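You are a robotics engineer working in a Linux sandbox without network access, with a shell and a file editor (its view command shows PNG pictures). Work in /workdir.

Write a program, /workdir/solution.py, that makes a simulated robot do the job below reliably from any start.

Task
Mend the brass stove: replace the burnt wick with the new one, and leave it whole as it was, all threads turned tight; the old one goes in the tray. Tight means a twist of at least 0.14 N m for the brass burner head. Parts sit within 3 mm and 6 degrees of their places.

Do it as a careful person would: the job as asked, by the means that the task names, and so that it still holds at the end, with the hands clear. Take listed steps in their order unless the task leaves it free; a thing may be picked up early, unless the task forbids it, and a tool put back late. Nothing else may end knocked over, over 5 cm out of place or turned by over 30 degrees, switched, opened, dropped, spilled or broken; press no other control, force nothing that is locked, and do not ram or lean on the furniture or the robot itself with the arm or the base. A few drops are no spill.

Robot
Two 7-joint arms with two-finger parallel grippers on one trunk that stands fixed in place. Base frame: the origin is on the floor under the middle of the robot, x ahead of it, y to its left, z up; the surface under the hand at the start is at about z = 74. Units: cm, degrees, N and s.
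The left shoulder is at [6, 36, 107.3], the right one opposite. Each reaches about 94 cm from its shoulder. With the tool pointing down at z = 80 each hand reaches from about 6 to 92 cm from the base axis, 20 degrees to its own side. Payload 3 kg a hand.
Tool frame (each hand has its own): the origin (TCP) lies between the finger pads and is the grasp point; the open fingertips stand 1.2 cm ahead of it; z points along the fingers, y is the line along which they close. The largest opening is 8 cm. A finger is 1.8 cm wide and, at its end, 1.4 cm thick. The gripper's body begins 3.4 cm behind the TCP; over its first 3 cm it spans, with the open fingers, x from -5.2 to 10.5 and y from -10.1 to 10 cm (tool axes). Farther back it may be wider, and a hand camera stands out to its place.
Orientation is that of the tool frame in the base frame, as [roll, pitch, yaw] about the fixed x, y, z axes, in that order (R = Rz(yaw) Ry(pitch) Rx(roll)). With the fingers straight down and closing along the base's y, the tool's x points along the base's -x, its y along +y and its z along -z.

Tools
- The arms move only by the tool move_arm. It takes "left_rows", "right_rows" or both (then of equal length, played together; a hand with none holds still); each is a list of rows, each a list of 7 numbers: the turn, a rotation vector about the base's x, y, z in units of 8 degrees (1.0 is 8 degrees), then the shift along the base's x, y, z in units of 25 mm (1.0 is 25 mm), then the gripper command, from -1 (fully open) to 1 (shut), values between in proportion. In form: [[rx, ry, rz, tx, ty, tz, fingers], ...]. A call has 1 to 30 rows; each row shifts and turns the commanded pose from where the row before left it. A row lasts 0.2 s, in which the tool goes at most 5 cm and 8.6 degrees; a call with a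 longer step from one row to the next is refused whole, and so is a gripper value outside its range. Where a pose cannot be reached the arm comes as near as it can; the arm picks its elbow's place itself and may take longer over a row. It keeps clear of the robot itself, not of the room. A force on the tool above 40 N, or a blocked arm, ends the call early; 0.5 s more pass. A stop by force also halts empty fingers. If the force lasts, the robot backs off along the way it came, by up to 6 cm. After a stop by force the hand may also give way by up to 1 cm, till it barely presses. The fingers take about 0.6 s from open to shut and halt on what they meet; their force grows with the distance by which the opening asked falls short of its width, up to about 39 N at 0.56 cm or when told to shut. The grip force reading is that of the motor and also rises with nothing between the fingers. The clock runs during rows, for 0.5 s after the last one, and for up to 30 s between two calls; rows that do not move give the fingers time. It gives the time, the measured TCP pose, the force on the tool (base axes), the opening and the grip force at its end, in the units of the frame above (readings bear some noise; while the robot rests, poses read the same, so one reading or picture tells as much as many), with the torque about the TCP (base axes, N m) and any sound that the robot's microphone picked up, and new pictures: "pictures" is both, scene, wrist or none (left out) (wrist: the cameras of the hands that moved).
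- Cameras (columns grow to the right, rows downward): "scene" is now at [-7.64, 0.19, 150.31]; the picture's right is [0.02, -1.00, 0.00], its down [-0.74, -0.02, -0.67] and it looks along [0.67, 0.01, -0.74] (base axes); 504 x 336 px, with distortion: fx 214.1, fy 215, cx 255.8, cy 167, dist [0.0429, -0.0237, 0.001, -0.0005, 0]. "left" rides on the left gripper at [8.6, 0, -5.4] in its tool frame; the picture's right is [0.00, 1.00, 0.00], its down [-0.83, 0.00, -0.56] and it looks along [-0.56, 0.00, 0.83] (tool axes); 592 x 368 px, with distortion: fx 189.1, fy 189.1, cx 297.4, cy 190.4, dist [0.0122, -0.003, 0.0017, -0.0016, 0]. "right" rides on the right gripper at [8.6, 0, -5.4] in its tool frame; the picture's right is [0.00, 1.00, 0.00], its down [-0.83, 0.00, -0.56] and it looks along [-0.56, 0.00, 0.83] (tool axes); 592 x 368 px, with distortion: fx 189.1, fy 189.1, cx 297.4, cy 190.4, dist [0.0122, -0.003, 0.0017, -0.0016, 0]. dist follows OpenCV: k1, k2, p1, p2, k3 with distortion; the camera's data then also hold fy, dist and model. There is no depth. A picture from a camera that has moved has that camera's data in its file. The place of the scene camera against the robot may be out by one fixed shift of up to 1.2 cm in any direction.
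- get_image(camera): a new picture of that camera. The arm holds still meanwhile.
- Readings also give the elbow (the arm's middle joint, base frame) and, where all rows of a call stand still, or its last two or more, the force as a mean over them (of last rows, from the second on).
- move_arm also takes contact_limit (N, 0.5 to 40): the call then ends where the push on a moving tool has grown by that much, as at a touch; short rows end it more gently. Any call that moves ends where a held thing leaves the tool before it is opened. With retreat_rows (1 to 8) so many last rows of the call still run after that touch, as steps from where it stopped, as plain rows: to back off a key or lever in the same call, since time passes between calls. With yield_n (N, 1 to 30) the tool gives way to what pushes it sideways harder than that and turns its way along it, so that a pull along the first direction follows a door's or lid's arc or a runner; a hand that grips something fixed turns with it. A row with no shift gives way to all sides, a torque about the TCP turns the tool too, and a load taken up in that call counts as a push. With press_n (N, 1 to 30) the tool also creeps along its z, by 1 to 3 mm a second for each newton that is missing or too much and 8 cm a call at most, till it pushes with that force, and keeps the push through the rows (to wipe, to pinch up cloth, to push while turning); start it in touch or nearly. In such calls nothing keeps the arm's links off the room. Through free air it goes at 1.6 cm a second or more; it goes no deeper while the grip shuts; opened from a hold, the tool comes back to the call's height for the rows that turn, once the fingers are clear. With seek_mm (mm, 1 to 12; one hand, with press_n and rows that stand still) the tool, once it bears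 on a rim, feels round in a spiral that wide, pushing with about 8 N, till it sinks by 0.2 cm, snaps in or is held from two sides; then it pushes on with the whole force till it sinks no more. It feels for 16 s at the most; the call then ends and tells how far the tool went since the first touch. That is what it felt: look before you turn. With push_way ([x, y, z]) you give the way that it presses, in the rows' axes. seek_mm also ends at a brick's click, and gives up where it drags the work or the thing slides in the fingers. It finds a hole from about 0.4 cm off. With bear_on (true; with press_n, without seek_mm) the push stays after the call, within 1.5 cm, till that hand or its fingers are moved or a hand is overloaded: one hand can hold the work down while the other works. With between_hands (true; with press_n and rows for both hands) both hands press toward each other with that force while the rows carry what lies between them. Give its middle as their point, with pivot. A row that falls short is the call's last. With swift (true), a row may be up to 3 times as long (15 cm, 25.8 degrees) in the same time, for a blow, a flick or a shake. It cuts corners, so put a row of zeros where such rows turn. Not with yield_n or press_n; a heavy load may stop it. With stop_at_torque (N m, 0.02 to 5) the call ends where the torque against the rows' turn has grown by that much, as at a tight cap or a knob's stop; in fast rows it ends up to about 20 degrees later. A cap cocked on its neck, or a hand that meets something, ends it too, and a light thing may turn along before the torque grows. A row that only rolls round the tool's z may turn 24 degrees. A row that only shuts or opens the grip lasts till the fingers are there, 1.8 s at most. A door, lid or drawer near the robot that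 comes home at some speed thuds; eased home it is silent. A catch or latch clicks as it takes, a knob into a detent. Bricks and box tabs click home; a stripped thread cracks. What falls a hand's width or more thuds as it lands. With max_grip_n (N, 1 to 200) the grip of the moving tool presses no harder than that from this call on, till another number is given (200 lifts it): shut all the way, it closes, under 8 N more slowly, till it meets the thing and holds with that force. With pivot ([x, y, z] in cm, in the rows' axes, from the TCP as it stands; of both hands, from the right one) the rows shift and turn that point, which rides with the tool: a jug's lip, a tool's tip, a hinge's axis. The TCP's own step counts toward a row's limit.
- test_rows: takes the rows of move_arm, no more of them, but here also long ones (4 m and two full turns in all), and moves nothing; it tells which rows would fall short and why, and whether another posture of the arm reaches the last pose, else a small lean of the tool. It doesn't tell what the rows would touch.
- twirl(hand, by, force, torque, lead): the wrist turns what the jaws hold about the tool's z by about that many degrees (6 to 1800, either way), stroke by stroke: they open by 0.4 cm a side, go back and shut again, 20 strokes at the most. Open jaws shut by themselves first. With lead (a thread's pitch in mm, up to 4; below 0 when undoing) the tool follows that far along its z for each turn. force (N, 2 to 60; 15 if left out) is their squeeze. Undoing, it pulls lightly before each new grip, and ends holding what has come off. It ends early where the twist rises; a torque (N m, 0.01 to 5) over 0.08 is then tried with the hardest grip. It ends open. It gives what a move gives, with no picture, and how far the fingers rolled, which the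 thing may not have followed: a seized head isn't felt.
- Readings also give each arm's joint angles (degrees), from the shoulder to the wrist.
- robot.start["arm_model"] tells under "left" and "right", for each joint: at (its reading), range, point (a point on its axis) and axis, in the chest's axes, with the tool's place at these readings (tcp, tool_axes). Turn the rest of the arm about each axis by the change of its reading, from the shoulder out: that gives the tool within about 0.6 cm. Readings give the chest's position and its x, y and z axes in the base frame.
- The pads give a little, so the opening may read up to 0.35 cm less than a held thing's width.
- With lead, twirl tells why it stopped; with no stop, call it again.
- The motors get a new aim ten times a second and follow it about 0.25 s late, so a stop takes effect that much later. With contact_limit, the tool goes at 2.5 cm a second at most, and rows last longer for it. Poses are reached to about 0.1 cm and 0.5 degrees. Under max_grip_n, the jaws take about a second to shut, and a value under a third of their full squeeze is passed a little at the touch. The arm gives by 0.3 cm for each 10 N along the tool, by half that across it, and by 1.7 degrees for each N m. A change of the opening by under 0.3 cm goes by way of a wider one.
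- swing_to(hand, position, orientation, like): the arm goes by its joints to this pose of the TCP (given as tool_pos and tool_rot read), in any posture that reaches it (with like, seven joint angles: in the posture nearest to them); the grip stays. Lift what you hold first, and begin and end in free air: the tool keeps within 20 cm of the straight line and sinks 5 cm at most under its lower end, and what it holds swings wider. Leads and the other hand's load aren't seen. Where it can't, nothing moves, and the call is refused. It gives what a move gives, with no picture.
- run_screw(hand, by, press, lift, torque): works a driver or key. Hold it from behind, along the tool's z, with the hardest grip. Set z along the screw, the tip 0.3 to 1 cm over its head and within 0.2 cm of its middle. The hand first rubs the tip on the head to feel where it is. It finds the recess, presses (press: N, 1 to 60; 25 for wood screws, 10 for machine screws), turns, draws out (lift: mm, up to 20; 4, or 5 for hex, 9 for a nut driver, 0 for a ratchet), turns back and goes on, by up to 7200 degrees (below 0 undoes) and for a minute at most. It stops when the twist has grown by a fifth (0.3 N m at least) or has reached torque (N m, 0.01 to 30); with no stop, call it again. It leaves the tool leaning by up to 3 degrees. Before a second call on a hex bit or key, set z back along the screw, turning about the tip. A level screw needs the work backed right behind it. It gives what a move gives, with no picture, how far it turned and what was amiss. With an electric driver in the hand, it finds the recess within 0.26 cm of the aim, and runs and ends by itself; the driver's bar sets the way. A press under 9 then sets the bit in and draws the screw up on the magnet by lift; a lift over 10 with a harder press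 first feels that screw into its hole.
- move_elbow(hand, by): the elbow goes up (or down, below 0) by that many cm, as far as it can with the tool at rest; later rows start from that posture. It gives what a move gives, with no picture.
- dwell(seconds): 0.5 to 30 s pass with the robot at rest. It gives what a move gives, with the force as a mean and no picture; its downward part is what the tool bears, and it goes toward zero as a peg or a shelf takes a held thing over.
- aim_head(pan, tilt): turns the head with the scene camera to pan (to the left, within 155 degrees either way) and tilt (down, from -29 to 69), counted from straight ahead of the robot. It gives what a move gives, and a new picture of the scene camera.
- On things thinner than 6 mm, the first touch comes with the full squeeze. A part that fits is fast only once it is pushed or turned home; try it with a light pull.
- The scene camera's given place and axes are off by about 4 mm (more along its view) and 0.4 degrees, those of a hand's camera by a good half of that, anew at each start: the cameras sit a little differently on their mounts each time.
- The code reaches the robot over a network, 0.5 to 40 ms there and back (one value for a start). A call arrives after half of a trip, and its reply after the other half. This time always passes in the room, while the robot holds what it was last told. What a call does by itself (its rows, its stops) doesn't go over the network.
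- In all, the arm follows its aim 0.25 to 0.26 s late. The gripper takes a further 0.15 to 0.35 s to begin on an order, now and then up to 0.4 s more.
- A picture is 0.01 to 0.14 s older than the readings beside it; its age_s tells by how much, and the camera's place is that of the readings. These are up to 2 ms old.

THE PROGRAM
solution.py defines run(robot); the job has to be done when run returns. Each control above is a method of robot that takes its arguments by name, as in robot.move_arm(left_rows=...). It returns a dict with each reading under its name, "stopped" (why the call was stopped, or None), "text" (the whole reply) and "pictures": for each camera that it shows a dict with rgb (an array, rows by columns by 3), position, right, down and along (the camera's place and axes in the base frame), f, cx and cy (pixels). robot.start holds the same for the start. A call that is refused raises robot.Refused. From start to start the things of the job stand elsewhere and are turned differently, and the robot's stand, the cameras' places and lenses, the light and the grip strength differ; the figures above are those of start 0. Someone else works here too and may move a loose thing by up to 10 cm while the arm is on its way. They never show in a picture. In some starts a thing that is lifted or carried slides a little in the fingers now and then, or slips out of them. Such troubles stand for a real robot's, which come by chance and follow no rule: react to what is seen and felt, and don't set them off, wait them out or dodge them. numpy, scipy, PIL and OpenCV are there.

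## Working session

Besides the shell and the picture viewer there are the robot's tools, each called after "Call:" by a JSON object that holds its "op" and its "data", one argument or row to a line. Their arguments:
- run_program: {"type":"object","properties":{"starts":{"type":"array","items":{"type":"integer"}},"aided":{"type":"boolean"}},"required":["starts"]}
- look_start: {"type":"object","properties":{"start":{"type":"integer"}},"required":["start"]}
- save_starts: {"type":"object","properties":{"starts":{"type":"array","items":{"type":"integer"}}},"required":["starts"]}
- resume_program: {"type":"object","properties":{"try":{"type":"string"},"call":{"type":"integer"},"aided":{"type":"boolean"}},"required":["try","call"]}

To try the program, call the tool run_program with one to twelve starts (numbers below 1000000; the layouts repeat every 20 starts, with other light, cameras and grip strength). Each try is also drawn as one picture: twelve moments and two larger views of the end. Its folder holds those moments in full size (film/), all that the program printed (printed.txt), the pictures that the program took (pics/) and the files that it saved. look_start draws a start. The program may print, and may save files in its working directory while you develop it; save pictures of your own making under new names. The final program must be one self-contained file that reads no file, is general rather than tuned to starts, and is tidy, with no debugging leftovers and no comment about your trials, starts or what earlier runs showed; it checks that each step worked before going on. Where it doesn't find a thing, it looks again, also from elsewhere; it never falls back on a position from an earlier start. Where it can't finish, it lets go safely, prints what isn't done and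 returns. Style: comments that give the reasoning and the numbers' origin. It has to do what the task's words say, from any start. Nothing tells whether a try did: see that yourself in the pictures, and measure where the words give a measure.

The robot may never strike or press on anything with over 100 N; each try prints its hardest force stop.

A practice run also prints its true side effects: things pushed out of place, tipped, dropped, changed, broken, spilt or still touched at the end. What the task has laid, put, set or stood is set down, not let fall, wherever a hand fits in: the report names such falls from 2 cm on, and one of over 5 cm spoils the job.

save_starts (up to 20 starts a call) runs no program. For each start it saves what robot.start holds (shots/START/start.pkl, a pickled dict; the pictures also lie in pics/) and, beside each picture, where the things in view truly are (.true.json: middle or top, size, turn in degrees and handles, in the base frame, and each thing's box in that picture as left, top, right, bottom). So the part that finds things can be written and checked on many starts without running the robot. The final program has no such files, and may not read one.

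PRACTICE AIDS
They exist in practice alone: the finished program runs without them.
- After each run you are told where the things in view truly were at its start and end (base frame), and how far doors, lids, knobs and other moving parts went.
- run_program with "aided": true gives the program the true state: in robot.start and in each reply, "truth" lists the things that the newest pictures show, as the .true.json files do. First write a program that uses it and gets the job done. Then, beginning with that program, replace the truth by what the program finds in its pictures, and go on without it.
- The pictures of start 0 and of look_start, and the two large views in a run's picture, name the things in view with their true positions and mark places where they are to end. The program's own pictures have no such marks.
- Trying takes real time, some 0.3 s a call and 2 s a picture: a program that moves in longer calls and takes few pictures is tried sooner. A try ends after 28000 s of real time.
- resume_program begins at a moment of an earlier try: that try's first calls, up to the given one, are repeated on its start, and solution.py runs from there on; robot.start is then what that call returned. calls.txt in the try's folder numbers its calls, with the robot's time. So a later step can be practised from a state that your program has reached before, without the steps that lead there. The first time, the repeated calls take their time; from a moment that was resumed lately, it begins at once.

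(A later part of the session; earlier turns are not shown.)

```bash
cd /workdir && cp -r src dev/src_036_back && cp dev/src_035/*.py src/ && sed -n 1,520p solution.py
```

```text
"""Replaces the burnt wick of the brass stove.

The stove is taken apart from the top (pot rest, outer cap, inner cap, burner head, wick) and
built up again in the reverse order. Each thing is found by its colour and then measured by
laying its outline on the edges in the hand camera's pictures. The next step always follows from
what is known of the bench, so a thing that has slipped or been moved is searched for and taken
up again where it lies. Units: cm, degrees, N, N m.
"""
import collections
import contextlib
import copy
import functools
import itertools

import cv2
import numpy as np
from scipy.spatial.transform import Rotation

X, Y, Z = np.eye(3)


# ---------------------------------------------------------------- geometry

def frame(at=(0, 0, 0), turn=(0, 0, 0)):
    """A 4x4 pose from a place and a rotation vector in degrees."""
    pose = np.eye(4)
    pose[:3, :3] = cv2.Rodrigues(np.radians(np.array(turn, float)))[0]
    pose[:3, 3] = at
    return pose


def turn_of(pose):
    return Rotation.from_matrix(pose[:3, :3]).as_rotvec(degrees=True)


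def inverse(pose):
    back = np.eye(4)
    back[:3, :3] = pose[:3, :3].T
    back[:3, 3] = -pose[:3, 3] @ pose[:3, :3]
    return back


def carry(pose, points):
    return np.asarray(points, float) @ pose[:3, :3].T + pose[:3, 3]


def about(point, turn):
    return frame(point, turn) @ frame(-np.asarray(point))


def unit(vectors):
    return vectors / (np.linalg.norm(vectors, axis=-1, keepdims=True) + 1e-12)


def apart(a, b):
    """Distance in plan."""
    return np.linalg.norm(np.asarray(a)[..., :2] - np.asarray(b)[..., :2], axis=-1)


def wrap(angle, period=360):
    return (angle + period / 2) % period - period / 2


def heading(vector):
    return np.degrees(np.arctan2(vector[1], vector[0]))


def level(angle):
    return np.array([np.cos(np.radians(angle)), np.sin(np.radians(angle)), 0])


def tilt_of(pose):
    return np.degrees(np.arccos(np.clip(pose[2, 2], -1, 1)))


def steps(length, pitch):
    """Evenly spaced fractions along an edge of that length."""
    count = max(1, round(length / pitch))
    return (np.arange(count) + 0.5) / count


def tilted(tilts, pitch):
    """Turns that bring z to each of these tilts, about `pitch` degrees apart all round."""
    return [frame(turn=tilt * level(way)) for tilt in tilts
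            for way in 360 * steps(360 * np.sin(np.radians(tilt)), pitch)]


def grid(pitch, x=0, y=0, z=0):
    """All shifts within +-x, +-y and +-z, as one list with z running fastest."""
    axes = [pitch * np.arange(-round(reach / pitch), round(reach / pitch) + 1) for reach in (x, y, z)]
    return np.stack(np.meshgrid(*axes, indexing="ij"), -1).reshape(-1, 3)


class Solid:
    """A piece of a shape. Its edges are rows of (point, tangent, normals of the two faces)."""

    def place(self, pose, edges):
        self.back = inverse(pose)
        self.edges = np.array(edges, float) @ pose[:3, :3].T
        self.edges[:, 0] += pose[:3, 3]


class Turned(Solid):
    """A solid of revolution; its (radius, height) outline runs counter-clockwise."""
    FACETS = 48  # strays from the tank's circle by about 0.1 mm
    CELL = 0.02  # of the table of distances to the outline

    def __init__(self, outline, pose=np.eye(4), pitch=0.2):
        outline = np.array(outline, float)
        runs = np.roll(outline, -1, 0) - outline
        normals = unit(runs[:, ::-1] * [1, -1])

        def spin(rz, angle):
            return np.stack(np.broadcast_arrays(rz[0] * np.cos(angle), rz[0] * np.sin(angle), rz[1]), -1)

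        edges = []
        around = 2 * np.pi * np.arange(self.FACETS) / self.FACETS
        half = np.pi / self.FACETS
        for corner, run, normal, before in zip(outline, runs, normals, np.roll(normals, 1, 0)):
            if corner[0] > 0:
                a = 2 * np.pi * steps(2 * np.pi * corner[0], pitch)
                edges.append([spin(corner, a), spin((1, 0), a + np.pi / 2), spin(before, a), spin(normal, a)])
            if abs(normal[0]) > 0.1 and corner[0] + run[0] / 2 > 0:
                edges += [[spin(corner + share * run, around), spin(unit(run), around),
                           spin(normal, around - half), spin(normal, around + half)]
                          for share in steps(np.linalg.norm(run), pitch)]
        self.place(pose, np.concatenate([np.stack(edge, 1) for edge in edges]))

        self.low = np.array([0, outline[:, 1].min() - 1])
        self.high = outline.max(0) + 1
        inside = np.zeros(np.int32((self.high - self.low) / self.CELL + 2)[::-1], np.uint8)
        cv2.fillPoly(inside, [np.int32(np.round((outline - self.low) / self.CELL))], 1)
        self.table = self.CELL * (cv2.distanceTransform(1 - inside, cv2.DIST_L2, 5)
                                  - cv2.distanceTransform(inside, cv2.DIST_L2, 5))

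    def distance(self, points):
        local = carry(self.back, points)
        r, z = np.hypot(local[..., 0], local[..., 1]), local[..., 2]
        near_r, near_z = np.minimum(r, self.high[0]), np.clip(z, self.low[1], self.high[1])
        cell = self.table[np.int32((near_z - self.low[1]) / self.CELL + 0.5), np.int32(near_r / self.CELL + 0.5)]
        return cell + np.hypot(r - near_r, z - near_z)


class Block(Solid):
    def __init__(self, low, high, pose=np.eye(4), pitch=0.4):
        self.middle, self.half = np.add(high, low) / 2, np.subtract(high, low) / 2
        edges = []
        for along, a, b in ((X, Y, Z), (Y, Z, X), (Z, X, Y)):
            for a_, b_ in itertools.product((a, -a), (b, -b)):
                edges += [[self.middle + self.half * (a_ + b_ + (2 * share - 1) * along), along, a_, b_]
                          for share in steps(2 * self.half @ along, pitch)]
        self.place(pose, edges)

    def distance(self, points):
        out = np.abs(carry(self.back, points) - self.middle) - self.half
        return np.linalg.norm(np.maximum(out, 0), axis=-1) + np.minimum(out.max(-1), 0)


class Shape:
    """Solids taken together. An edge is sharp if it bends by over 70 degrees, exposed if in no other solid."""

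    def __init__(self, *solids):
        self.solids = solids
        self.edges = np.concatenate([solid.edges for solid in solids])
        self.sharp = np.sum(self.edges[:, 2] * self.edges[:, 3], 1) < 0.3
        self.exposed = np.concatenate([
            np.all([other.distance(solid.edges[:, 0]) > 0.03 for other in solids if other is not solid]
                   + [np.ones(len(solid.edges), bool)], 0) for solid in solids])
        points = self.edges[:, 0]
        self.cloud = points[np.unique(np.round(points / 0.4), axis=0, return_index=True)[1]]  # one in each 4 mm
        self.middle = (points.min(0) + points.max(0)) / 2
        self.radius = np.linalg.norm(points - self.middle, axis=1).max()

    def distance(self, points):
        return np.min([solid.distance(points) for solid in self.solids], 0)


class Body:
    def __init__(self, shape, pose, colours=()):
        self.shape, self.pose, self.colours = shape, pose, colours
        self.lost = pose is None  # it has to be looked for; the pose is then only where it was last
        self.missed_at = None  # where the last look failed to show it

    def lose(self):
        self.lost = True

    @property
    def middle(self):
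        return carry(self.pose, self.shape.middle)

    @property
    def cloud(self):
        return carry(self.pose, self.shape.cloud)

    @property
    def foot(self):
        return carry(self.pose, self.shape.edges[:, 0])[:, 2].min()

    def distance(self, points):
        """Signed distance to the surface; far points get that to the bounding sphere, which is less."""
        rough = np.linalg.norm(points - self.middle, axis=-1) - self.shape.radius
        near = rough < 4.5  # more than any clearance that is asked for
        if near.any():
            rough[near] = self.shape.distance(carry(inverse(self.pose), points[near]))
        return rough


# ---------------------------------------------------------------- the things
# Sizes were measured by fitting these outlines to close pictures. The stove and all its parts
# share one frame: the origin lies under the middle of the tank, x points away from the pump.
# So a part is in its place when its pose equals the tank's.

def rod(radius, low, high, pose=np.eye(4), pitch=0.2):
    return Turned([(0, low), (radius, low), (radius, high), (0, high)], pose, pitch)


def cap(shoulder, wall):
    """Both caps stand on the floor of the burner head, 11.2 above the tank's foot."""
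    radius, top = np.max(shoulder, 0)
    return Shape(Turned([(radius - wall, 11.2), (radius, 11.2), *shoulder,
                         (0, top), (0, top - wall), (radius - wall, top - wall)]))


THIRDS = [frame(turn=(0, 0, angle)) for angle in (0, 120, 240)]
DOME = [(6.23 * np.cos(a) ** 0.613, 1.78 + 3.87 * np.sin(a) ** 0.613) for a in np.radians(np.arange(0, 81, 10))]
STEM = Turned([(0, 6.6), (2.1, 6.6), (2.15, 7.09), (2.0, 7.09), (1.95, 6.8),  # the dish round its foot
               (0.6, 6.8), (0.6, 9.11), (0.38, 9.11), (0.38, 9.76), (0, 9.76)])
PUMP = Turned([(0, 5.5), (0.65, 5.5), (0.65, 7.19), (0.2, 7.19), (0.2, 8), (0.67, 8), (0.67, 8.69), (0, 8.69)],
              frame((0, 0, 3.05), (0, -90, 0)))
SOCKETS = [Turned([(0, 1.92), (0.56, 1.92), (0.56, 4.16), (0.42, 4.16), (0.42, 2.4), (0, 2.4)],
                  third @ frame((6.62, 0, 0))) for third in THIRDS]
TANK = Shape(Turned([(0, 0), (5.93, 0), (5.93, 0.4), (6.23, 0.5), *DOME, (0, 5.65)], pitch=0.4),
             rod(0.74, 5.4, 5.7, frame(4.29 * level(-60))), STEM, PUMP, *SOCKETS)
REST = Shape(Turned([(6.06, 15.33), (6.98, 15.33), (6.98, 15.5), (6.06, 15.5)], pitch=0.4),
             rod(1.085, 15.28, 16.3, pitch=0.4),
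             *[Block((0, -0.245, 15.26), (6.97, 0.245, 16.37), third) for third in THIRDS],
             *[rod(0.283, 2.4, 15.33, third @ frame((6.59, 0, 0)), 0.4) for third in THIRDS])
BURNER = Shape(STEM)
WICK = Shape(Turned([(0.86, 6.8), (1.73, 6.8), (1.9, 6.97), (1.9, 7.83), (1.73, 8), (0.86, 8),
                     (0.71, 7.85), (0.71, 6.95)]))
HEAD = Shape(Turned([(0.45, 9.2), (0.97, 9.2), (0.97, 10.4), (2.19, 10.4), (2.19, 11.61), (2.13, 11.67),
                     (2.02, 11.67), (2.02, 11.14), (0.81, 11.34), (0.81, 12.69), (0.69, 12.81), (0, 12.81),
                     (0, 10), (0.45, 10)]))
INNER_CAP = cap([(1.11, 13.35)], 0.17)
OUTER_CAP = cap([(1.855, 13.94), (1.705, 14.09)], 0.12)

THREAD = 0.4  # how much higher the head stands before its thread takes

TABLE = 74.0  # as described; measured anew from the stove's height
# The board's origin is the middle of its top; it carries one low peg. The tray's lies on the table.
BOARD_HEIGHT = 1.2
BOARD = Shape(Block((-11, -17, -BOARD_HEIGHT), (11, 17, 0)), rod(0.6, 0, 0.8, frame((-4.9, -12.1, 0))))
TRAY_FLOOR = 0.4
TRAY = Shape(Block((-4.5, -5.5, 0), (4.5, 5.5, TRAY_FLOOR)),
             *[Block(low, (4.5, 5.5, 2.6), frame(turn=(0, 0, angle)))
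               for low in ((4.1, -5.5, 0), (-4.5, 5.1, 0)) for angle in (0, 180)])

# Colours as ranges of ln(R/G), ln(G/B) and ln(G), each less that of the table's mat in the same
# camera, which takes out the light and the colour cast. Each spans the thing's lit and shaded sides.
COLOURS = {
    "mat": ((-0.04, 0.04), (-0.04, 0.04), (-1.0, 0.45)),
    "wood": ((0.18, 0.42), (0.1, 0.45), (-0.8, 0.8)),
    "red": ((0.55, 3.0), (-0.25, 0.27), (-2.5, 0.5)),
    "brass": ((0.27, 0.8), (0.52, 1.6), (-2.0, 0.8)),
    "rust": ((0.45, 1.3), (0.25, 0.75), (-3.3, 0.3)),
    "iron": ((0.11, 0.26), (-0.09, 0.05), (-2.2, -0.4)),
    "steel": ((0.02, 0.14), (-0.16, -0.045), (-1.3, 0.7)),
    "white": ((0.06, 0.2), (-0.045, 0.1), (-0.5, 1.5)),
    "char": ((0.19, 0.45), (0.03, 0.235), (-2.6, -0.6)),
}


class Part(Body):
    """A loose part and the way to handle it.

    hold: where the TCP goes in the plain grip from above; waist: the height of the middle of what
    the pads meet; width, gap: the jaws' opening on it and round it; rests: the tilts it lies still
    at; entry: how far above its place it first meets the stove; least: the score of `best_fit` that
    counts as seeing it, about two thirds of that of a clear view.
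    """

    def __init__(self, name, shape, colours, hold, waist, width, gap, squeeze, rests, entry, least):
        super().__init__(shape, None, colours)
        self.name, self.rests, self.entry, self.least = name, rests, entry, least
        self.hold, self.waist = np.array(hold, float), waist * Z
        self.width, self.gap, self.squeeze = width, gap, squeeze
        self.seated = True
        self.spent_grips = []  # stances at which a grip failed, or was not one that stands it up
        self.dead_ends = []  # places where it seemed to lie but could not be gripped

    def lose(self):
        self.lost, self.seated = True, False


# Further holds for a pot rest that has fallen over, each clear of its other members by 0.5 or more:
# (place on a spoke or leg, the tool's angle outwards from the rest's axis, width there).
FALLEN_REST_HOLDS = (((3.2, 0, 15.8), 30, 0.48), ((6.59, 0, 12), 60, 0.56), ((6.59, 0, 12), 75, 0.56),
                     ((6.59, 0, 4), 135, 0.56), ((6.59, 0, 4), 150, 0.56))


def make_parts():
    # The holds keep the fingertips (1.2 past the TCP) just above the rim that each part stands in.
    # Wicks get a soft grip, caps a middling one; the head and the thin spoke need all there is.
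    wick = dict(shape=WICK, hold=8.5 * Z, waist=7.4, width=3.75, gap=5.4, squeeze=20, rests=(0, 90), entry=3)
    return (Part("pot rest", REST, ("iron",), (2.15, 0, 15.8), 15.8, 0.48, 2.2, 200, (0, 75, 180), 1.8, 0.9),
            Part("outer cap", OUTER_CAP, ("rust", "char"), 13.15 * Z, 12.65, 3.7, 5.4, 25, (0, 90, 180), 2.2, 1.0),
            Part("inner cap", INNER_CAP, ("steel",), 13.1 * Z, 12.3, 2.2, 3.8, 25, (0, 90, 180), 1.65, 0.75),
            Part("burner head", HEAD, ("brass", "rust"), 11.3 * Z, 11.05, 4.33, 6.2, 200, (0, 46, 90, 143), 0.6, 0.8),
            Part("burnt wick", colours=("char",), least=0.9, **wick),
            Part("new wick", colours=("white",), least=1.3, **wick))


@functools.lru_cache(None)
def joined(*shapes):
    return Shape(*[solid for shape in shapes for solid in shape.solids])


@functools.lru_cache(None)
def gripper(opening, whole):
    """The fingers, with the whole span of the housing or only the palm that its camera looks past.

    Sizes are those of the robot's description; the palm and the fingers' slanting roots are from pictures.
    """
    half = opening / 2
    solids = [Block((-5.2, -10.1, -20), (10.5, 10.1, -3.4), pitch=1) if whole
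              else Block((-3, -10.1, -6), (1.8, 10.1, -3.4), pitch=1)]
    for side in (frame(), frame(turn=(0, 0, 180))):
        solids += [Block((-0.9, half, -0.7), (0.9, half + 1.4, 1.2), side),
                   Block((-1, -1.9, -3.6), (1, 0, 0), side @ frame((0, half + 1.6, 0), (32, 0, 0)))]
    return Shape(*solids)


# ---------------------------------------------------------------- pictures

# A hand camera in its tool frame, as the robot's description gives it, and how far off that may be.
CAMERA = frame((8.6, 0, -5.4), (0, -34.19, 0)) @ frame(turn=(0, 0, 90))
MOUNT_PLAY = [0.3, 0.3, 0.3, 0.4, 0.4, 0.4]


def sample(image, pixels):
    """The image's values at any array of pixels."""
    flat = np.float32(pixels).reshape(-1, 2)
    padded = np.resize(flat, (len(flat) // 1000 + 1, 1000, 2)) if len(flat) else np.zeros((1, 1, 2), "f")
    values = cv2.remap(image, padded, None, cv2.INTER_LINEAR).reshape(-1, *image.shape[2:])
    return values[:len(flat)].reshape(pixels.shape[:-1] + image.shape[2:])


class View:
    """One picture of a hand's camera. Its place comes from the tool's, which is read more exactly."""

    def __init__(self, picture, hand):
        self.hand, self.tool = hand, hand.pose
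        self.fingers = Body(gripper(round(hand.opening, 1), False), self.tool)
        self.focal = np.array([picture["f"], picture["fy"]])
        self.centre = np.array([picture["cx"], picture["cy"]])
        self.lens = np.array(picture["dist"], float)
        self.rgb = cv2.GaussianBlur(np.float32(picture["rgb"]), (0, 0), 0.6)
        self.size = np.array(self.rgb.shape[1::-1])
        self.edge_maps = {}

    def tint(self):
        red, green, blue = np.log(self.rgb + 4).transpose(2, 0, 1)
        return np.dstack([red - green, green - blue, green])

    @property
    def pose(self):
        return self.tool @ CAMERA @ self.hand.mount

    @property
    def eye(self):
        return self.pose[:3, 3]

    def project(self, points):
        local = carry(inverse(self.pose), points)
        depth = np.maximum(local[..., 2], 1e-3)
        x, y = np.clip(local[..., 0] / depth, -2.5, 2.5), np.clip(local[..., 1] / depth, -2.5, 2.5)
        k1, k2, p1, p2, k3 = self.lens
        r = x * x + y * y
        gain = 1 + r * (k1 + r * (k2 + r * k3))
        bent = np.stack([x * gain + 2 * p1 * x * y + p2 * (r + 2 * x * x),
                         y * gain + 2 * p2 * x * y + p1 * (r + 2 * y * y)], -1)
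        return np.where((r < 4)[..., None], bent * self.focal + self.centre, -999.0)

    def hidden(self, points, bodies):
        """Marches from each point to the camera, by steps as long as the clear distance."""
        way = self.eye - points
        length = np.linalg.norm(way, axis=1)
        way /= length[:, None]
        hit = np.zeros(len(points), bool)
        for body in bodies:
            gone = np.full(len(points), 0.05)
            for _ in range(40):
                live = np.flatnonzero(~hit & (gone < length))
                if not len(live):
                    break
                clear = body.distance(points[live] + way[live] * gone[live, None])
                hit[live] = clear < 0.01 * gone[live]
                gone[live] += np.maximum(clear, 0.04 + 0.025 * gone[live])
        return hit

    def coloured(self, colours):
        bounds = np.array([COLOURS[colour] for colour in colours]) + self.hand.mat_tint[:, None]
        return np.float32(np.any([cv2.inRange(self.tint, *bound.T) for bound in bounds], 0))

    def edges(self, colours, blur):
        """Per pixel: the direction of any edge, and the way out of the given colours at their border.

        The first is a doubled angle, so that contrast of either sign counts. It saturates at a
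        step of about a twentieth of the brightness, well above the grain.
        """
        def slopes(image):
            return [cv2.Sobel(image, -1, *order, scale=1 / 8) for order in ((1, 0), (0, 1))]

        if (colours, blur) not in self.edge_maps:
            gx, gy = slopes(self.rgb)
            xx, yy, xy = (gx * gx).sum(2), (gy * gy).sum(2), (gx * gy).sum(2)
            total = xx + yy + 3 * (1.5 + 0.02 * self.rgb.mean(2)) ** 2
            outside = -2 * self.coloured(colours) if colours else 0 * total
            maps = np.dstack([(xx - yy) / total, 2 * xy / total, *slopes(outside)])
            self.edge_maps[colours, blur] = cv2.GaussianBlur(maps, (0, 0), blur)
        return self.edge_maps[colours, blur]

    def covered(self, bodies):
        """The pixels that these bodies fill, each solid taken as convex, and two more all round."""
        mask = np.zeros(self.size[::-1], np.float32)
        for body in bodies:
            for solid in body.shape.solids:
                pixels = self.project(carry(body.pose, solid.edges[:, 0]))
                pixels = pixels[pixels[:, 0] > -999]
                if len(pixels):
                    cv2.fillConvexPoly(mask, cv2.convexHull(np.int32(np.round(pixels))), 1)
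        return cv2.dilate(mask, np.ones((5, 5)))

    def open(self):
        """The pixels clear of the picture's border and of the gripper, whose palm fills the lowest tenth."""
        mask = np.zeros(self.size[::-1], np.float32)
        mask[4:int(0.9 * self.size[1]), 4:-4] = 1
        return mask * (1 - self.covered([self.fingers]))


def votes(views, points, colours, known=(), blur=0.0):
    """For each point: in how many views it has one of the colours, and how many show it at all.

    `blur` (cm) takes the share of the colour round the point instead.
    """
    hits, seen = np.zeros((2, len(points)))
    for view in views:
        free = view.open * (1 - view.covered(known))
        both = np.dstack([free * view.coloured(colours), free])
        if blur:
            spread = blur * view.focal[0] / np.linalg.norm(points.mean(0) - view.eye)
            both = cv2.GaussianBlur(both, (0, 0), spread)
        values = sample(both, view.project(points))
        hits += values[:, 0]
        seen += values[:, 1]
    return hits, seen


def blobs(views, points, part, known=()):
    """The share of the part's colour round each point, less that in a wider ring.

    So a patch of the part's size scores 0.2 to 0.6, and the edge of a large area of that colour little.
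    """
    shares = []
    for reach in (1, 2.7):
        hits, seen = votes(views, points, part.colours, known, reach * min(1.5, 0.55 * part.shape.radius))
        shares.append(hits / (seen + 0.5))
    return shares[0] - 1.2 * shares[1]


def best_ring(views, place, radius, colours):
    """The pose of the ring with a hub that stands out best, within 21 cm of the place and 11 up or down."""
    cells = grid(0.7, 21, 21, 11.2) + place
    # The roots favour what all views agree on; the wide blur takes out large areas of the colour.
    share = np.float32(sum(sign * np.sqrt(votes([view], cells, colours, blur=blur)[0])
                           for view in views for sign, blur in ((1, 0.5), (-1, 3)))).reshape(61, 61, 33)
    marks = [radius * level(angle) for angle in range(0, 360, 15)] + [(0, 0, 0)] * 3
    found = []
    for turn in tilted(range(0, 91, 10), 10):
        scores = sum(np.roll(share, -step, (0, 1, 2)) for step in np.int32(np.round(carry(turn, marks) / 0.7)))
        found.append((scores.max(), frame(cells[scores.argmax()]) @ turn))
    return max(found, key=lambda ring: ring[0])[1]


def peaks(points, scores, least, count, spacing):
    """The best-scoring points, no two nearer than `spacing`."""
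    scores, found = scores.copy(), []
    while len(found) < count and scores.max() > least:
        found.append(points[scores.argmax()])
        scores[apart(points, found[-1]) < spacing] = 0
    return found


# ---------------------------------------------------------------- fitting shapes to pictures

class Outline:
    """The contours and sharp edges of a body that one view can see."""

    def __init__(self, view, body, others=()):
        self.view = view
        edges = body.shape.edges
        sight = carry(inverse(body.pose), view.eye) - edges[:, 0]
        a, b = (np.sum(edges[:, face] * sight, 1) > 0 for face in (2, 3))
        index = np.flatnonzero(((a != b) | (a & body.shape.sharp)) & body.shape.exposed)
        index = index[sample(view.open, view.project(carry(body.pose, edges[index, 0]))) > 0.9]
        lifted = carry(body.pose, edges[index, 0] + 0.04 * unit(edges[index, 2] + edges[index, 3]))
        index = index[~view.hidden(lifted, [body, *others])]
        self.points, self.tangents, self.contour = edges[index, 0], edges[index, 1], (a != b)[index]
        # Tangents run so that the picture's normals point away from the body.
        outward = np.sum(np.cross(sight[index], self.tangents) * (edges[index, 2] + edges[index, 3]), 1)
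        self.tangents = self.tangents * np.where(outward > 0, 1, -1)[:, None]

    def pixels(self, pose):
        return self.view.project(carry(pose, self.points))

    def normals(self, pose):
        along = self.view.project(carry(pose, self.points + 0.01 * self.tangents)) - self.pixels(pose)
        return unit(along[:, ::-1] * [1, -1])
```

```bash
cd /workdir && sed -n 521,1000p solution.py
```

```text
    def agreement(self, pose, shifts, colours, blur):
        """For each shift of the body, the summed match between its edges and the picture's."""
        nx, ny = self.normals(pose).T
        wanted = np.c_[nx * nx - ny * ny, 2 * nx * ny, nx * self.contour, ny * self.contour]
        pixels = self.view.project(carry(pose, self.points) + shifts[:, None])
        return np.sum(sample(self.view.edges(colours, blur), pixels) * wanted, (1, 2))

    def measure(self, pose, spread):
        """Finds the likeliest picture edge across each point: (place, normal, weight)."""
        pixels, normals = self.pixels(pose), self.normals(pose)
        across = np.arange(-2.5 * spread - 1.5, 2.5 * spread + 1.6, 0.5)
        lines = pixels[:, None] + across[:, None] * normals[:, None]
        sideways = (normals[:, ::-1] * [1, -1])[:, None]
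        colours = sum(sample(self.view.rgb, lines + k * sideways) for k in (-1, 0, 1)) / 3
        slope = np.linalg.norm(colours[:, 2:] - colours[:, :-2], axis=2)
        left, peak, right = slope[:, :-2], slope[:, 1:-1], slope[:, 2:]
        offset = across[2:-2] + 0.25 * (right - left) / np.maximum(2 * peak - left - right, 1e-6)
        strength = peak ** 2 / (peak ** 2 + (4 + 0.08 * colours[:, 2:-2].mean(2)) ** 2)
        weight = np.where((peak >= left) & (peak > right), strength * np.exp(-0.5 * (offset / spread) ** 2), 0)
        best = np.arange(len(pixels)), weight.argmax(1)
        found = pixels + normals * np.where(weight[best] > 0, offset[best], 0)[:, None]
        return found, normals, weight[best] * np.where(self.contour, 1, 0.4)


def solve(misses, priors, values):
    """One Gauss-Newton step on weighted misses (pixels), each value tied loosely to zero."""
    now = misses(values)
    slopes = np.stack([(misses(values + 0.01 * step) - now) / 0.01 for step in np.eye(len(values))], 1)
    tie = 1 / np.square(priors)
    return values - np.linalg.solve(slopes.T @ slopes + np.diag(tie), slopes.T @ now + tie * values)


def fit(body, views, freedom, others=(), axes=np.eye(4), with_mount=False):
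    """Moves the body until its outline lies on the pictures' edges; returns the share that does.

    `freedom` tells how far it may shift (cm) and turn (degrees) along the given axes.
    `with_mount` also fits how the camera sits on the hand.
    """
    freedom = np.r_[freedom, MOUNT_PLAY if with_mount else np.zeros(6)]
    free = np.flatnonzero(freedom)
    pivot = axes.copy()
    pivot[:3, 3] = body.middle
    hand = views[0].hand
    start, mount = inverse(pivot) @ body.pose, hand.mount

    def apply(values):
        change = np.zeros(12)
        change[free] = values
        body.pose = pivot @ frame(change[:3], change[3:6]) @ start
        hand.mount = mount @ frame(change[6:9], change[9:])

    def misses(values):
        apply(values)
        return np.concatenate([np.sqrt(weight) * np.sum((outline.pixels(body.pose) - found) * normals, 1)
                               for outline, (found, normals, weight) in zip(outlines, measured)])

    values = np.zeros(len(free))
    for round_, spread in enumerate((3, 3, 2, 2, 1.4, 1, 1, 0.8)):  # pixels searched, coarse to fine
        if round_ in (0, 5):
            outlines = [o for o in (Outline(view, body, others) for view in views) if len(o.points)]
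        if not outlines:
            return 0.0
        measured = [outline.measure(body.pose, spread) for outline in outlines]
        values = solve(misses, freedom[free], values)
        apply(values)
    weights = np.concatenate([weight[o.contour] for o, (_, _, weight) in zip(outlines, measured)])
    return weights.sum() / max(len(weights), 20)


def sweep(body, views, shifts=np.zeros((1, 3)), others=(), blur=1.0):
    """Moves the body by the shift that matches the pictures best; returns the mean match there."""
    outlines = [Outline(view, body, others) for view in views]
    match = sum(outline.agreement(body.pose, shifts, body.colours, blur) for outline in outlines)
    body.pose = frame(shifts[match.argmax()]) @ body.pose
    return match.max() / max(20, sum(len(outline.points) for outline in outlines))


def best_fit(body, poses, views, shifts, freedom, others=(), blur=1.0, axes=np.eye(4), count=4):
    """Sweeps the body from each pose, fits the `count` most promising and keeps the best.

    Returns its match plus the share of its outline on edges: about 1 or more for the real thing.
    """
    trials = [Body(body.shape, pose, body.colours) for pose in poses]
    matches = [sweep(trial, views, shifts, others, blur) for trial in trials]
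    trials = [trials[index] for index in np.argsort(matches)[::-1][:count]]
    scores = [fit(trial, views, freedom, others, axes) + sweep(trial, views, others=others) for trial in trials]
    body.pose = trials[np.argmax(scores)].pose
    return max(scores)


# ---------------------------------------------------------------- the hands

class Mishap(Exception):
    """A step went wrong in a way that looking again and retrying may mend."""


class OutOfReach(Mishap):
    """The arm fell short on its way."""


class Bump(Mishap):
    """The hand met something where nothing was known to be."""


class Stuck(Exception):
    """The job cannot go on."""


DOWN = frame(turn=(0, 180, 0))
HOVER = 4.5  # behind a grip: the fingertips are clear, and the part is in the middle of the picture
PLAY = 1.7  # the open jaws' room round a part: enough for a few mm of error, little enough between neighbours
LEANS = (-48, 26)  # past these the housing would meet the table before the fingertips do
# From the arm's model: the wrist lies 20.7 behind the TCP and 8.8 off the tool's axis, and at
# most 71.9 from the shoulder; one centimetre is kept in hand.
RIGHT_SHOULDER, WRIST_BACK, WRIST_ASIDE, ARM = np.array([6, -36, 107.3]), 20.7, 8.8, 71


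def stance(at, yaw=0.0, lean=0.0):
    """A tool pose as six numbers: place, yaw, and the tilt from straight down about the yawed x, y.

    At yaw 0 the camera is on the robot's side; a positive lean lowers that side.
    """
    return np.array([*at, wrap(yaw - 50) + 50, 0, -lean], float)


def pose_of(stance_):
    return frame(stance_[:3], stance_[3] * Z) @ frame(turn=(*stance_[4:], 0)) @ DOWN


def stance_of(pose):
    _, _, z, w = Rotation.from_matrix((pose @ DOWN)[:3, :3]).as_quat()
    result = stance(pose[:3, 3], np.degrees(2 * np.arctan2(z, w)))
    result[4:] = turn_of(frame(turn=-result[3] * Z) @ pose @ DOWN)[:2]
    return result


def above(stance_, height):
    return stance_ + [0, 0, height, 0, 0, 0]


def behind(stance_, distance):
    """The stance drawn back along the fingers."""
    return stance_ - [*distance * pose_of(stance_)[:3, 2], 0, 0, 0]


class Hand:
    def __init__(self, robot, side):
        self.robot, self.side, self.reply = robot, side, robot.start
        self.mirror = 1 if side == "right" else -1  # the left arm is the right one's mirror image
        self.shoulder = RIGHT_SHOULDER * [1, self.mirror, 1]
        self.home = stance((42, -46 * self.mirror, 112))  # high up and out of the other hand's way
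        self.first_joints = self.reading("joint angles")
        self.aim, self.gap = stance_of(self.pose), 8.0
        self.mount, self.mat_tint, self.calibrated = np.eye(4), None, False
        self.load = self.grasp = self.width = None  # the part held, its pose in the tool frame, the opening on it
        self.lifted_along = Z  # the way down in the tool frame when it was picked up
        self.askew = False  # the pads met it at a slant, so it may have turned between them
        self.knocks = 0

    def reading(self, name):
        return np.array(self.reply[f"{self.side}_{name}"], float)

    @property
    def pose(self):
        pose = frame(self.reading("tool_pos"))
        pose[:3, :3] = Rotation.from_euler("xyz", self.reading("tool_rot"), degrees=True).as_matrix()
        return pose

    @property
    def opening(self):
        return float(self.reading("opening"))

    def sync(self):
        """Counts the next move from where the tool is, so that it makes up for what the last one missed."""
        self.aim = stance_of(self.pose)

    def trim(self):
        """Makes up for half of the miss only: the joints move in jumps of 1 mm, and the rest is chance."""
        self.aim[:3] += 0.5 * (self.pose[:3, 3] - self.aim[:3])

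    def bringing(self, pose):
        """The stance that puts the held part in that pose."""
        return stance_of(pose @ inverse(self.grasp))

    def rows(self, path, pace, spin):
        """The path in move_arm's units: 8 degrees, 2.5 cm, and -1 to 1 for a gap of 8 to 0."""
        stances = [self.aim]
        for goal in path:
            change = goal - stances[-1]
            count = int(max(np.linalg.norm(change[:3]) / pace, np.abs(change[3:]).sum() / spin) - 1e-6) + 1
            stances += list(np.linspace(stances[-1], goal, count + 1)[1:])
        return [[*map(float, np.r_[turn_of(pose_of(b) @ inverse(pose_of(a))) / 8, (b - a)[:3] / 2.5]),
                 float(np.clip(1 - self.gap / 4, -1, 1))] for a, b in zip(stances, stances[1:])]

    def yaws(self, place):
        """The yaws that the last joint's range (-209 to 119) gives there, with 9 degrees to spare."""
        ends = heading(place[:3] - self.shoulder) + self.mirror * np.array([-110, 200])
        return np.clip(sorted(ends), -120, 200)  # well clear of where `stance` wraps round

    def overstretch(self, stance_):
        tool = pose_of(stance_)
        x, y, z = carry(inverse(tool), self.shoulder)
        return np.hypot(np.hypot(x, y) - WRIST_ASIDE, z + WRIST_BACK) - ARM

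    def drawn_in(self, stance_):
        """The stance, moved towards the shoulder as far as the arm's length demands."""
        inwards = level(heading(self.shoulder - stance_[:3]))
        return stance_ + [*1.1 * max(0, self.overstretch(stance_)) * inwards, 0, 0, 0]

    def may_reach(self, goal):
        low, high = self.yaws(goal)
        return low <= goal[3] <= high and self.overstretch(goal) < 0.2

    def reaches(self, goal):
        if not self.may_reach(goal):
            return False
        path = [*map(self.drawn_in, np.linspace(self.aim, goal, 8)[1:-1]), goal]
        return "every row is in reach" in self.robot.test_rows(**{f"{self.side}_rows": self.rows(path, 30, 45)})["text"]

    def swing_home(self):
        """From home, brings the joints back to the posture nearest to their first one."""
        self.reply = self.robot.swing_to(hand=self.side, position=self.home[:3].tolist(), orientation=[180, 0, 180],
                                         like=self.first_joints.tolist())
        self.sync()

    def move(self, path=(), gap=None, pace=3.0, spin=8.0, look=False, **limits):
        """Runs through the stances, `pace` cm and `spin` degrees a row; False if a limit ended it."""
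        self.gap = self.gap if gap is None else gap
        path = list(path) or [self.aim]
        rows = self.rows(path + path[-1:] * look, pace, spin)  # a still row lets the picture settle
        while rows:
            part, rows = rows[:30], rows[30:]
            self.reply = self.robot.move_arm(**{f"{self.side}_rows": part}, **limits,
                                             pictures="wrist" if look and not rows else "none")
            stop = self.reply["stopped"] or ("out of reach" if "out of reach" in self.reply["text"] else "")
            if stop:
                break
        self.aim = stance_of(self.pose) if stop else path[-1].copy()
        if self.load:
            self.load.pose = self.pose @ self.grasp
            if "left the tool" in stop or self.opening < 0.6 * self.width:  # far more than the pads give
                self.load.lose()
                self.load = None
                raise Mishap("it slipped out of the fingers")
        if not stop or "asked" in stop or "force" in stop and "contact_limit" in limits:
            return not stop
        if "left the tool" in stop:
            raise Mishap("what had slipped was still hanging on the fingers")
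        if "reach" in stop:
            raise OutOfReach(stop)
        self.knocks += 1
        raise Bump(stop) if self.knocks < 4 else Stuck("the arm keeps running into something")

    def view(self):
        """The picture that came with the last move."""
        view = View(self.reply["pictures"][self.side], self)
        if self.mat_tint is None:
            # The first picture is taken from high up, and the mat is the greenest large area in it.
            pixels = view.project(grid(1, 18, 45) + [64, -8, TABLE])
            tints = sample(view.tint, pixels[sample(view.open, pixels) > 0.9])
            mat = tints[:, 0] <= np.percentile(tints[:, 0], 30)
            for _ in range(4):
                self.mat_tint = np.median(tints[mat], 0)
                mat = np.abs(tints - self.mat_tint)[:, :2].max(1) < COLOURS["mat"][0][1]
        return view

    def look(self):
        self.move(look=True)
        return self.view()

    def close_on(self, part, width):
        """Shuts the fingers and works out how the part now lies between them."""
        self.askew = 0.2 < abs(self.pose[:3, 1] @ part.pose[:3, 2]) < 0.97  # over 12 degrees off side and end
        self.move(gap=0, max_grip_n=15 if self.askew else part.squeeze)  # a hard squeeze might shoot it out
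        self.move()
        give = min(0.45, 0.6 * width)  # the pads give by up to 0.35
        if not (0.8 if self.askew else width - give) < self.opening < width + give:
            opening = self.opening
            self.move(gap=min(8, max(width, opening) + PLAY))
            raise Mishap(f"the fingers closed to {opening:.1f} cm where {width:.1f} was expected")
        self.load, self.width, self.lifted_along = part, self.opening, -self.pose[2, :3]
        self.grasp = inverse(self.pose) @ part.pose if self.askew else squared(part, self.pose)

    def let_go(self, look=False):
        """Opens the fingers and draws them clear."""
        self.load = None
        self.move(gap=min(8, self.opening + PLAY))
        self.sync()
        self.move([behind(self.aim, HOVER)], pace=1.5, look=look)


def squared(part, tool):
    """The part's pose in the tool frame once the pads have centred it and turned it square to them.

    Its spin is counted so that its y lies along the tool's: all parts but the pot rest are round,
    and that is held by the spoke or leg along its x, one way round or the other.
    """
    local = inverse(tool) @ part.pose
    axis = local[:3, 2]
    if abs(axis[1]) > 0.7:  # held by its ends
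        turn, centre = frame(turn=(-90 * np.sign(axis[1]), 0, 0)), part.shape.middle
    else:
        turn, centre = frame(turn=(0, np.degrees(np.arctan2(axis[0], axis[2])), 0)), part.waist
    if part.shape is REST and abs(wrap(heading((inverse(turn) @ local)[:3, 0]), 120)) > 30:
        turn = turn @ frame(turn=180 * Z)
    return frame(carry(local, centre) * [1, 0, 1]) @ turn @ frame(-centre)


# ---------------------------------------------------------------- the bench

MARGIN = 2.0  # kept all round on the way; covers the arm's rounding of corners and a part's sliding
STRAY = 10  # how far someone else may move a thing
CELL = 0.5  # of the table's map
STOVE_RADIUS = 7.5  # round the sockets of the pot rest
EASY_REACH = 76  # from the shoulder in plan, with the tool straight down and at any yaw
ROCKS_BACK = 20  # a part let go this near to a tilt that it rests at rocks over to that tilt
GRIP_LEANS = (0, 7, 13, 20, LEANS[1], -15, -30, LEANS[0])


def disc(diameter):
    return cv2.getStructuringElement(cv2.MORPH_ELLIPSE, (round(diameter / CELL) | 1,) * 2)


def landing(part, grasp):
    """The lean that sets a part so held down as near to upright as it will lie: (cost, lean).

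    The cost is the tilt that it comes to rest at, plus how far it has to rock.
    """
    leans = np.arange(-72, 73) if part.shape is REST else np.arange(LEANS[0], LEANS[1] + 1)  # that is held high up
    x, _, z = grasp[:3, 2]
    tilts = np.degrees(np.arccos(np.clip(-x * np.sin(np.radians(leans)) - z * np.cos(np.radians(leans)), -1, 1)))
    off = np.abs(tilts[:, None] - part.rests)
    costs = (np.where(off < ROCKS_BACK, part.rests, 200) + off).min(1) + 0.01 * np.abs(leans)
    return costs.min(), leans[costs.argmin()]


def round_grips(part, by_ends):
    """Grips on a round part, with the fingers closing level: the plain one first, then at its waist."""
    axis, tilt = part.pose[:3, 2], tilt_of(part.pose)
    for yaw in heading(axis) + np.array([0, 180]) if 12 < tilt < 168 else range(0, 360, 15):
        square = np.degrees(np.arctan2(-axis @ level(yaw), axis[2]))  # the lean along the part's axis
        if LEANS[0] <= square <= LEANS[1]:
            yield 0, stance(carry(part.pose, part.hold), yaw, square), part.width
        for lean, up in itertools.product(GRIP_LEANS, (0, 0.25, 0.5, 0.75, 1)):
            cost = 3 * up + 0.05 * abs(lean)
            yield 15 + cost, stance(carry(part.pose, part.waist) + up * Z, yaw, lean), part.width
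            if by_ends and abs(tilt - 90) < 12 and up < 0.6:  # to get it out of a corner
                yield 40 + cost, stance(part.middle + up * Z, yaw + 90, lean), np.ptp(part.shape.cloud[:, 2])


def askew_grips(part):
    """Grips at any yaw, just good enough to fetch a lying part out from beside the tank."""
    for yaw in range(0, 360, 15):
        across = level(yaw + 90)
        spread = (part.cloud - part.middle) @ across
        middle = part.middle + across * (spread.max() + spread.min()) / 2
        for lean, up in itertools.product(GRIP_LEANS, (0, 0.3, 0.6)):
            yield 3 * up + 2 * np.ptp(spread) + 0.02 * abs(lean), stance(middle + up * Z, yaw, lean), np.ptp(spread)


def rest_grips(rest):
    holds = [(rest.hold, 0, rest.width, 0)] + [(*hold, flip) for hold in FALLEN_REST_HOLDS for flip in (0, 180)]
    for third, (place, angle, width, flip) in itertools.product(THIRDS, holds):
        goal = stance_of(rest.pose @ third @ frame(place, angle * Y) @ frame(turn=flip * Z) @ DOWN)
        if np.hypot(*goal[4:]) < 50:
            yield 15 * (angle > 0) + 0.1 * angle, goal, width


class Bench:
    """What is known of the table and its things, and the planning of moves among them."""

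    def __init__(self):
        self.mat = TABLE
        self.parts = make_parts()
        self.rest, self.outer, self.inner, self.head, self.burnt, self.fresh = self.parts
        self.fresh.lose()
        self.tight = True
        self.tank = Body(TANK, None, ("brass", "rust"))
        self.board = Body(BOARD, None, ("wood",))
        self.tray = Body(TRAY, None, ("red",))
        self.cells = self.bare = self.room = self.table = None
        self.clutter = np.zeros((0, 3))
        self.snags = np.zeros((0, 3))  # where something unseen was felt

    @property
    def axis(self):
        return self.tank.pose[:3, 3]

    def put_stove(self, pose):
        for body in (self.tank, *[part for part in self.parts if part.seated]):
            body.pose, body.lost = pose, False

    def bodies(self, *but):
        return [body for body in (self.tank, self.tray, *self.parts) if body.pose is not None and body not in but]

    def around(self, place, *but):
        """The bodies near enough to hide something at that place."""
        return [body for body in self.bodies(*but) if apart(body.middle, place) < body.shape.radius + 12]

    def lookalikes(self, part):
        return [body for body in self.bodies(part) if set(body.colours) & set(part.colours)]

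    def ground(self, points):
        """The height of the table, the board or the tray's floor under these points."""
        heights = np.full(len(points), self.mat)
        for body, top in ((self.board, BOARD_HEIGHT), (self.tray, TRAY_FLOOR)):
            heights[body.distance(points * [1, 1, 0] + (self.mat + top / 2) * Z) < 0] = self.mat + top
        return heights

    def settled(self, part, pose):
        """That pose of the part, tipped to the nearest tilt it rests at, with its foot on the surface."""
        middle, tilt = carry(pose, part.shape.middle), tilt_of(pose)
        tip = min(np.subtract(part.rests, tilt), key=abs)
        body = Body(part.shape, about(middle, tip * level(heading(pose[:3, 2]) + 90)) @ pose)
        return frame((self.ground(middle[None])[0] - body.foot) * Z) @ body.pose

    def in_tray(self, part):
        return abs(self.ground(part.middle[None])[0] - self.mat - TRAY_FLOOR) < 0.01

    def off_stove(self, part):
        return apart(part.middle, self.axis) > STOVE_RADIUS and not part.seated

    def in_the_way(self, part):
        """The pot rest is tall enough to meet the gripper's housing (14.6 round the TCP) at the burner."""
        return not self.off_stove(part) or part is self.rest and apart(part.middle, self.axis) < 25

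    def loose_besides(self, part):
        return [other for other in self.parts if other is not part and not other.seated and not self.in_tray(other)]

    def neighbour(self, part):
        """A loose part near enough to keep the fingers from that one or, like the pot rest, the housing."""
        return next((other for other in self.loose_besides(part)
                     if apart(other.cloud, part.middle).min() < (13 if other is self.rest else 4.5)), None)

    def doubt(self, hand):
        """The hand has met something, so all that may have been moved into its way is to be looked for."""
        place = hand.pose[:3, 3]
        self.snags = np.r_[self.snags, [[*place[:2], self.mat]]]
        for body in self.bodies(hand.load, *[part for part in self.parts if part.seated]):
            if apart(body.cloud, place).min() < STRAY + (14 if body is self.rest else 4):  # housing or fingers
                body.lose()

    def in_place(self, part):
        """Whether it sits where it belongs, with a margin on the task's 3 mm and 6 degrees."""
        miss = part.middle - carry(self.tank.pose, part.shape.middle)
        if part is self.head and not self.tight:
            miss[2] -= np.clip(miss[2], 0, THREAD)
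        return np.linalg.norm(miss) < 0.25 and tilt_of(part.pose) < 5

    # ------------------------------------------------------------ the map

    def chart(self, views):
        """Lays a map round the stove and finds the board, the tray and the bare mat on it."""
        self.cells = (grid(CELL, 40, 70) + [self.axis[0] + 10, self.axis[1] - 10, self.mat]).reshape(161, 281, 3)
        self.bare = np.zeros(self.cells.shape[:2], np.uint8)
        self.find_box(self.board, views, self.mat + BOARD_HEIGHT, self.mat + BOARD_HEIGHT)
        self.note_mat(views)
        self.find_tray(views)

    def note_mat(self, views):
        """Where any one view sees the mat, nothing unknown stands on it."""
        self.bare |= votes(views, self.cells.reshape(-1, 3), ("mat",))[0].reshape(self.bare.shape) > 0.5
        bare = cv2.morphologyEx(cv2.morphologyEx(self.bare, cv2.MORPH_CLOSE, disc(1)), cv2.MORPH_OPEN, disc(2))
        self.room = CELL * cv2.distanceTransform(np.pad(bare, 1), cv2.DIST_L2, 5)[1:-1, 1:-1]
        # Anything broad behind the board, or not seen, is taken to rise like the leaflet there:
        # 27 high, leaning back by 24 degrees or more.
        beyond = self.cells[..., 0] > self.board.cloud[:, 0].max() + 1
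        clutter = cv2.morphologyEx((1 - bare) * beyond, cv2.MORPH_OPEN, disc(5))
        rim = self.cells[clutter > cv2.erode(clutter, disc(1))][::2]
        self.clutter = (rim[:, None] + np.arange(1, 28, 2)[:, None] * [0.45, 0, 1]).reshape(-1, 3)
        table = cv2.fillConvexPoly(0 * bare, cv2.convexHull(cv2.findNonZero(bare)), 1)
        self.table = cv2.erode(table * (1 - clutter), disc(2)) > 0

    def find_tray(self, views):
        self.find_box(self.tray, views, self.mat + 2.2, self.mat)

    def find_box(self, body, views, rim, height):
        """Places the board or the tray on the largest patch of its colour at its rim's height."""
        cells = self.cells.reshape(-1, 3) + (rim - self.mat) * Z
```

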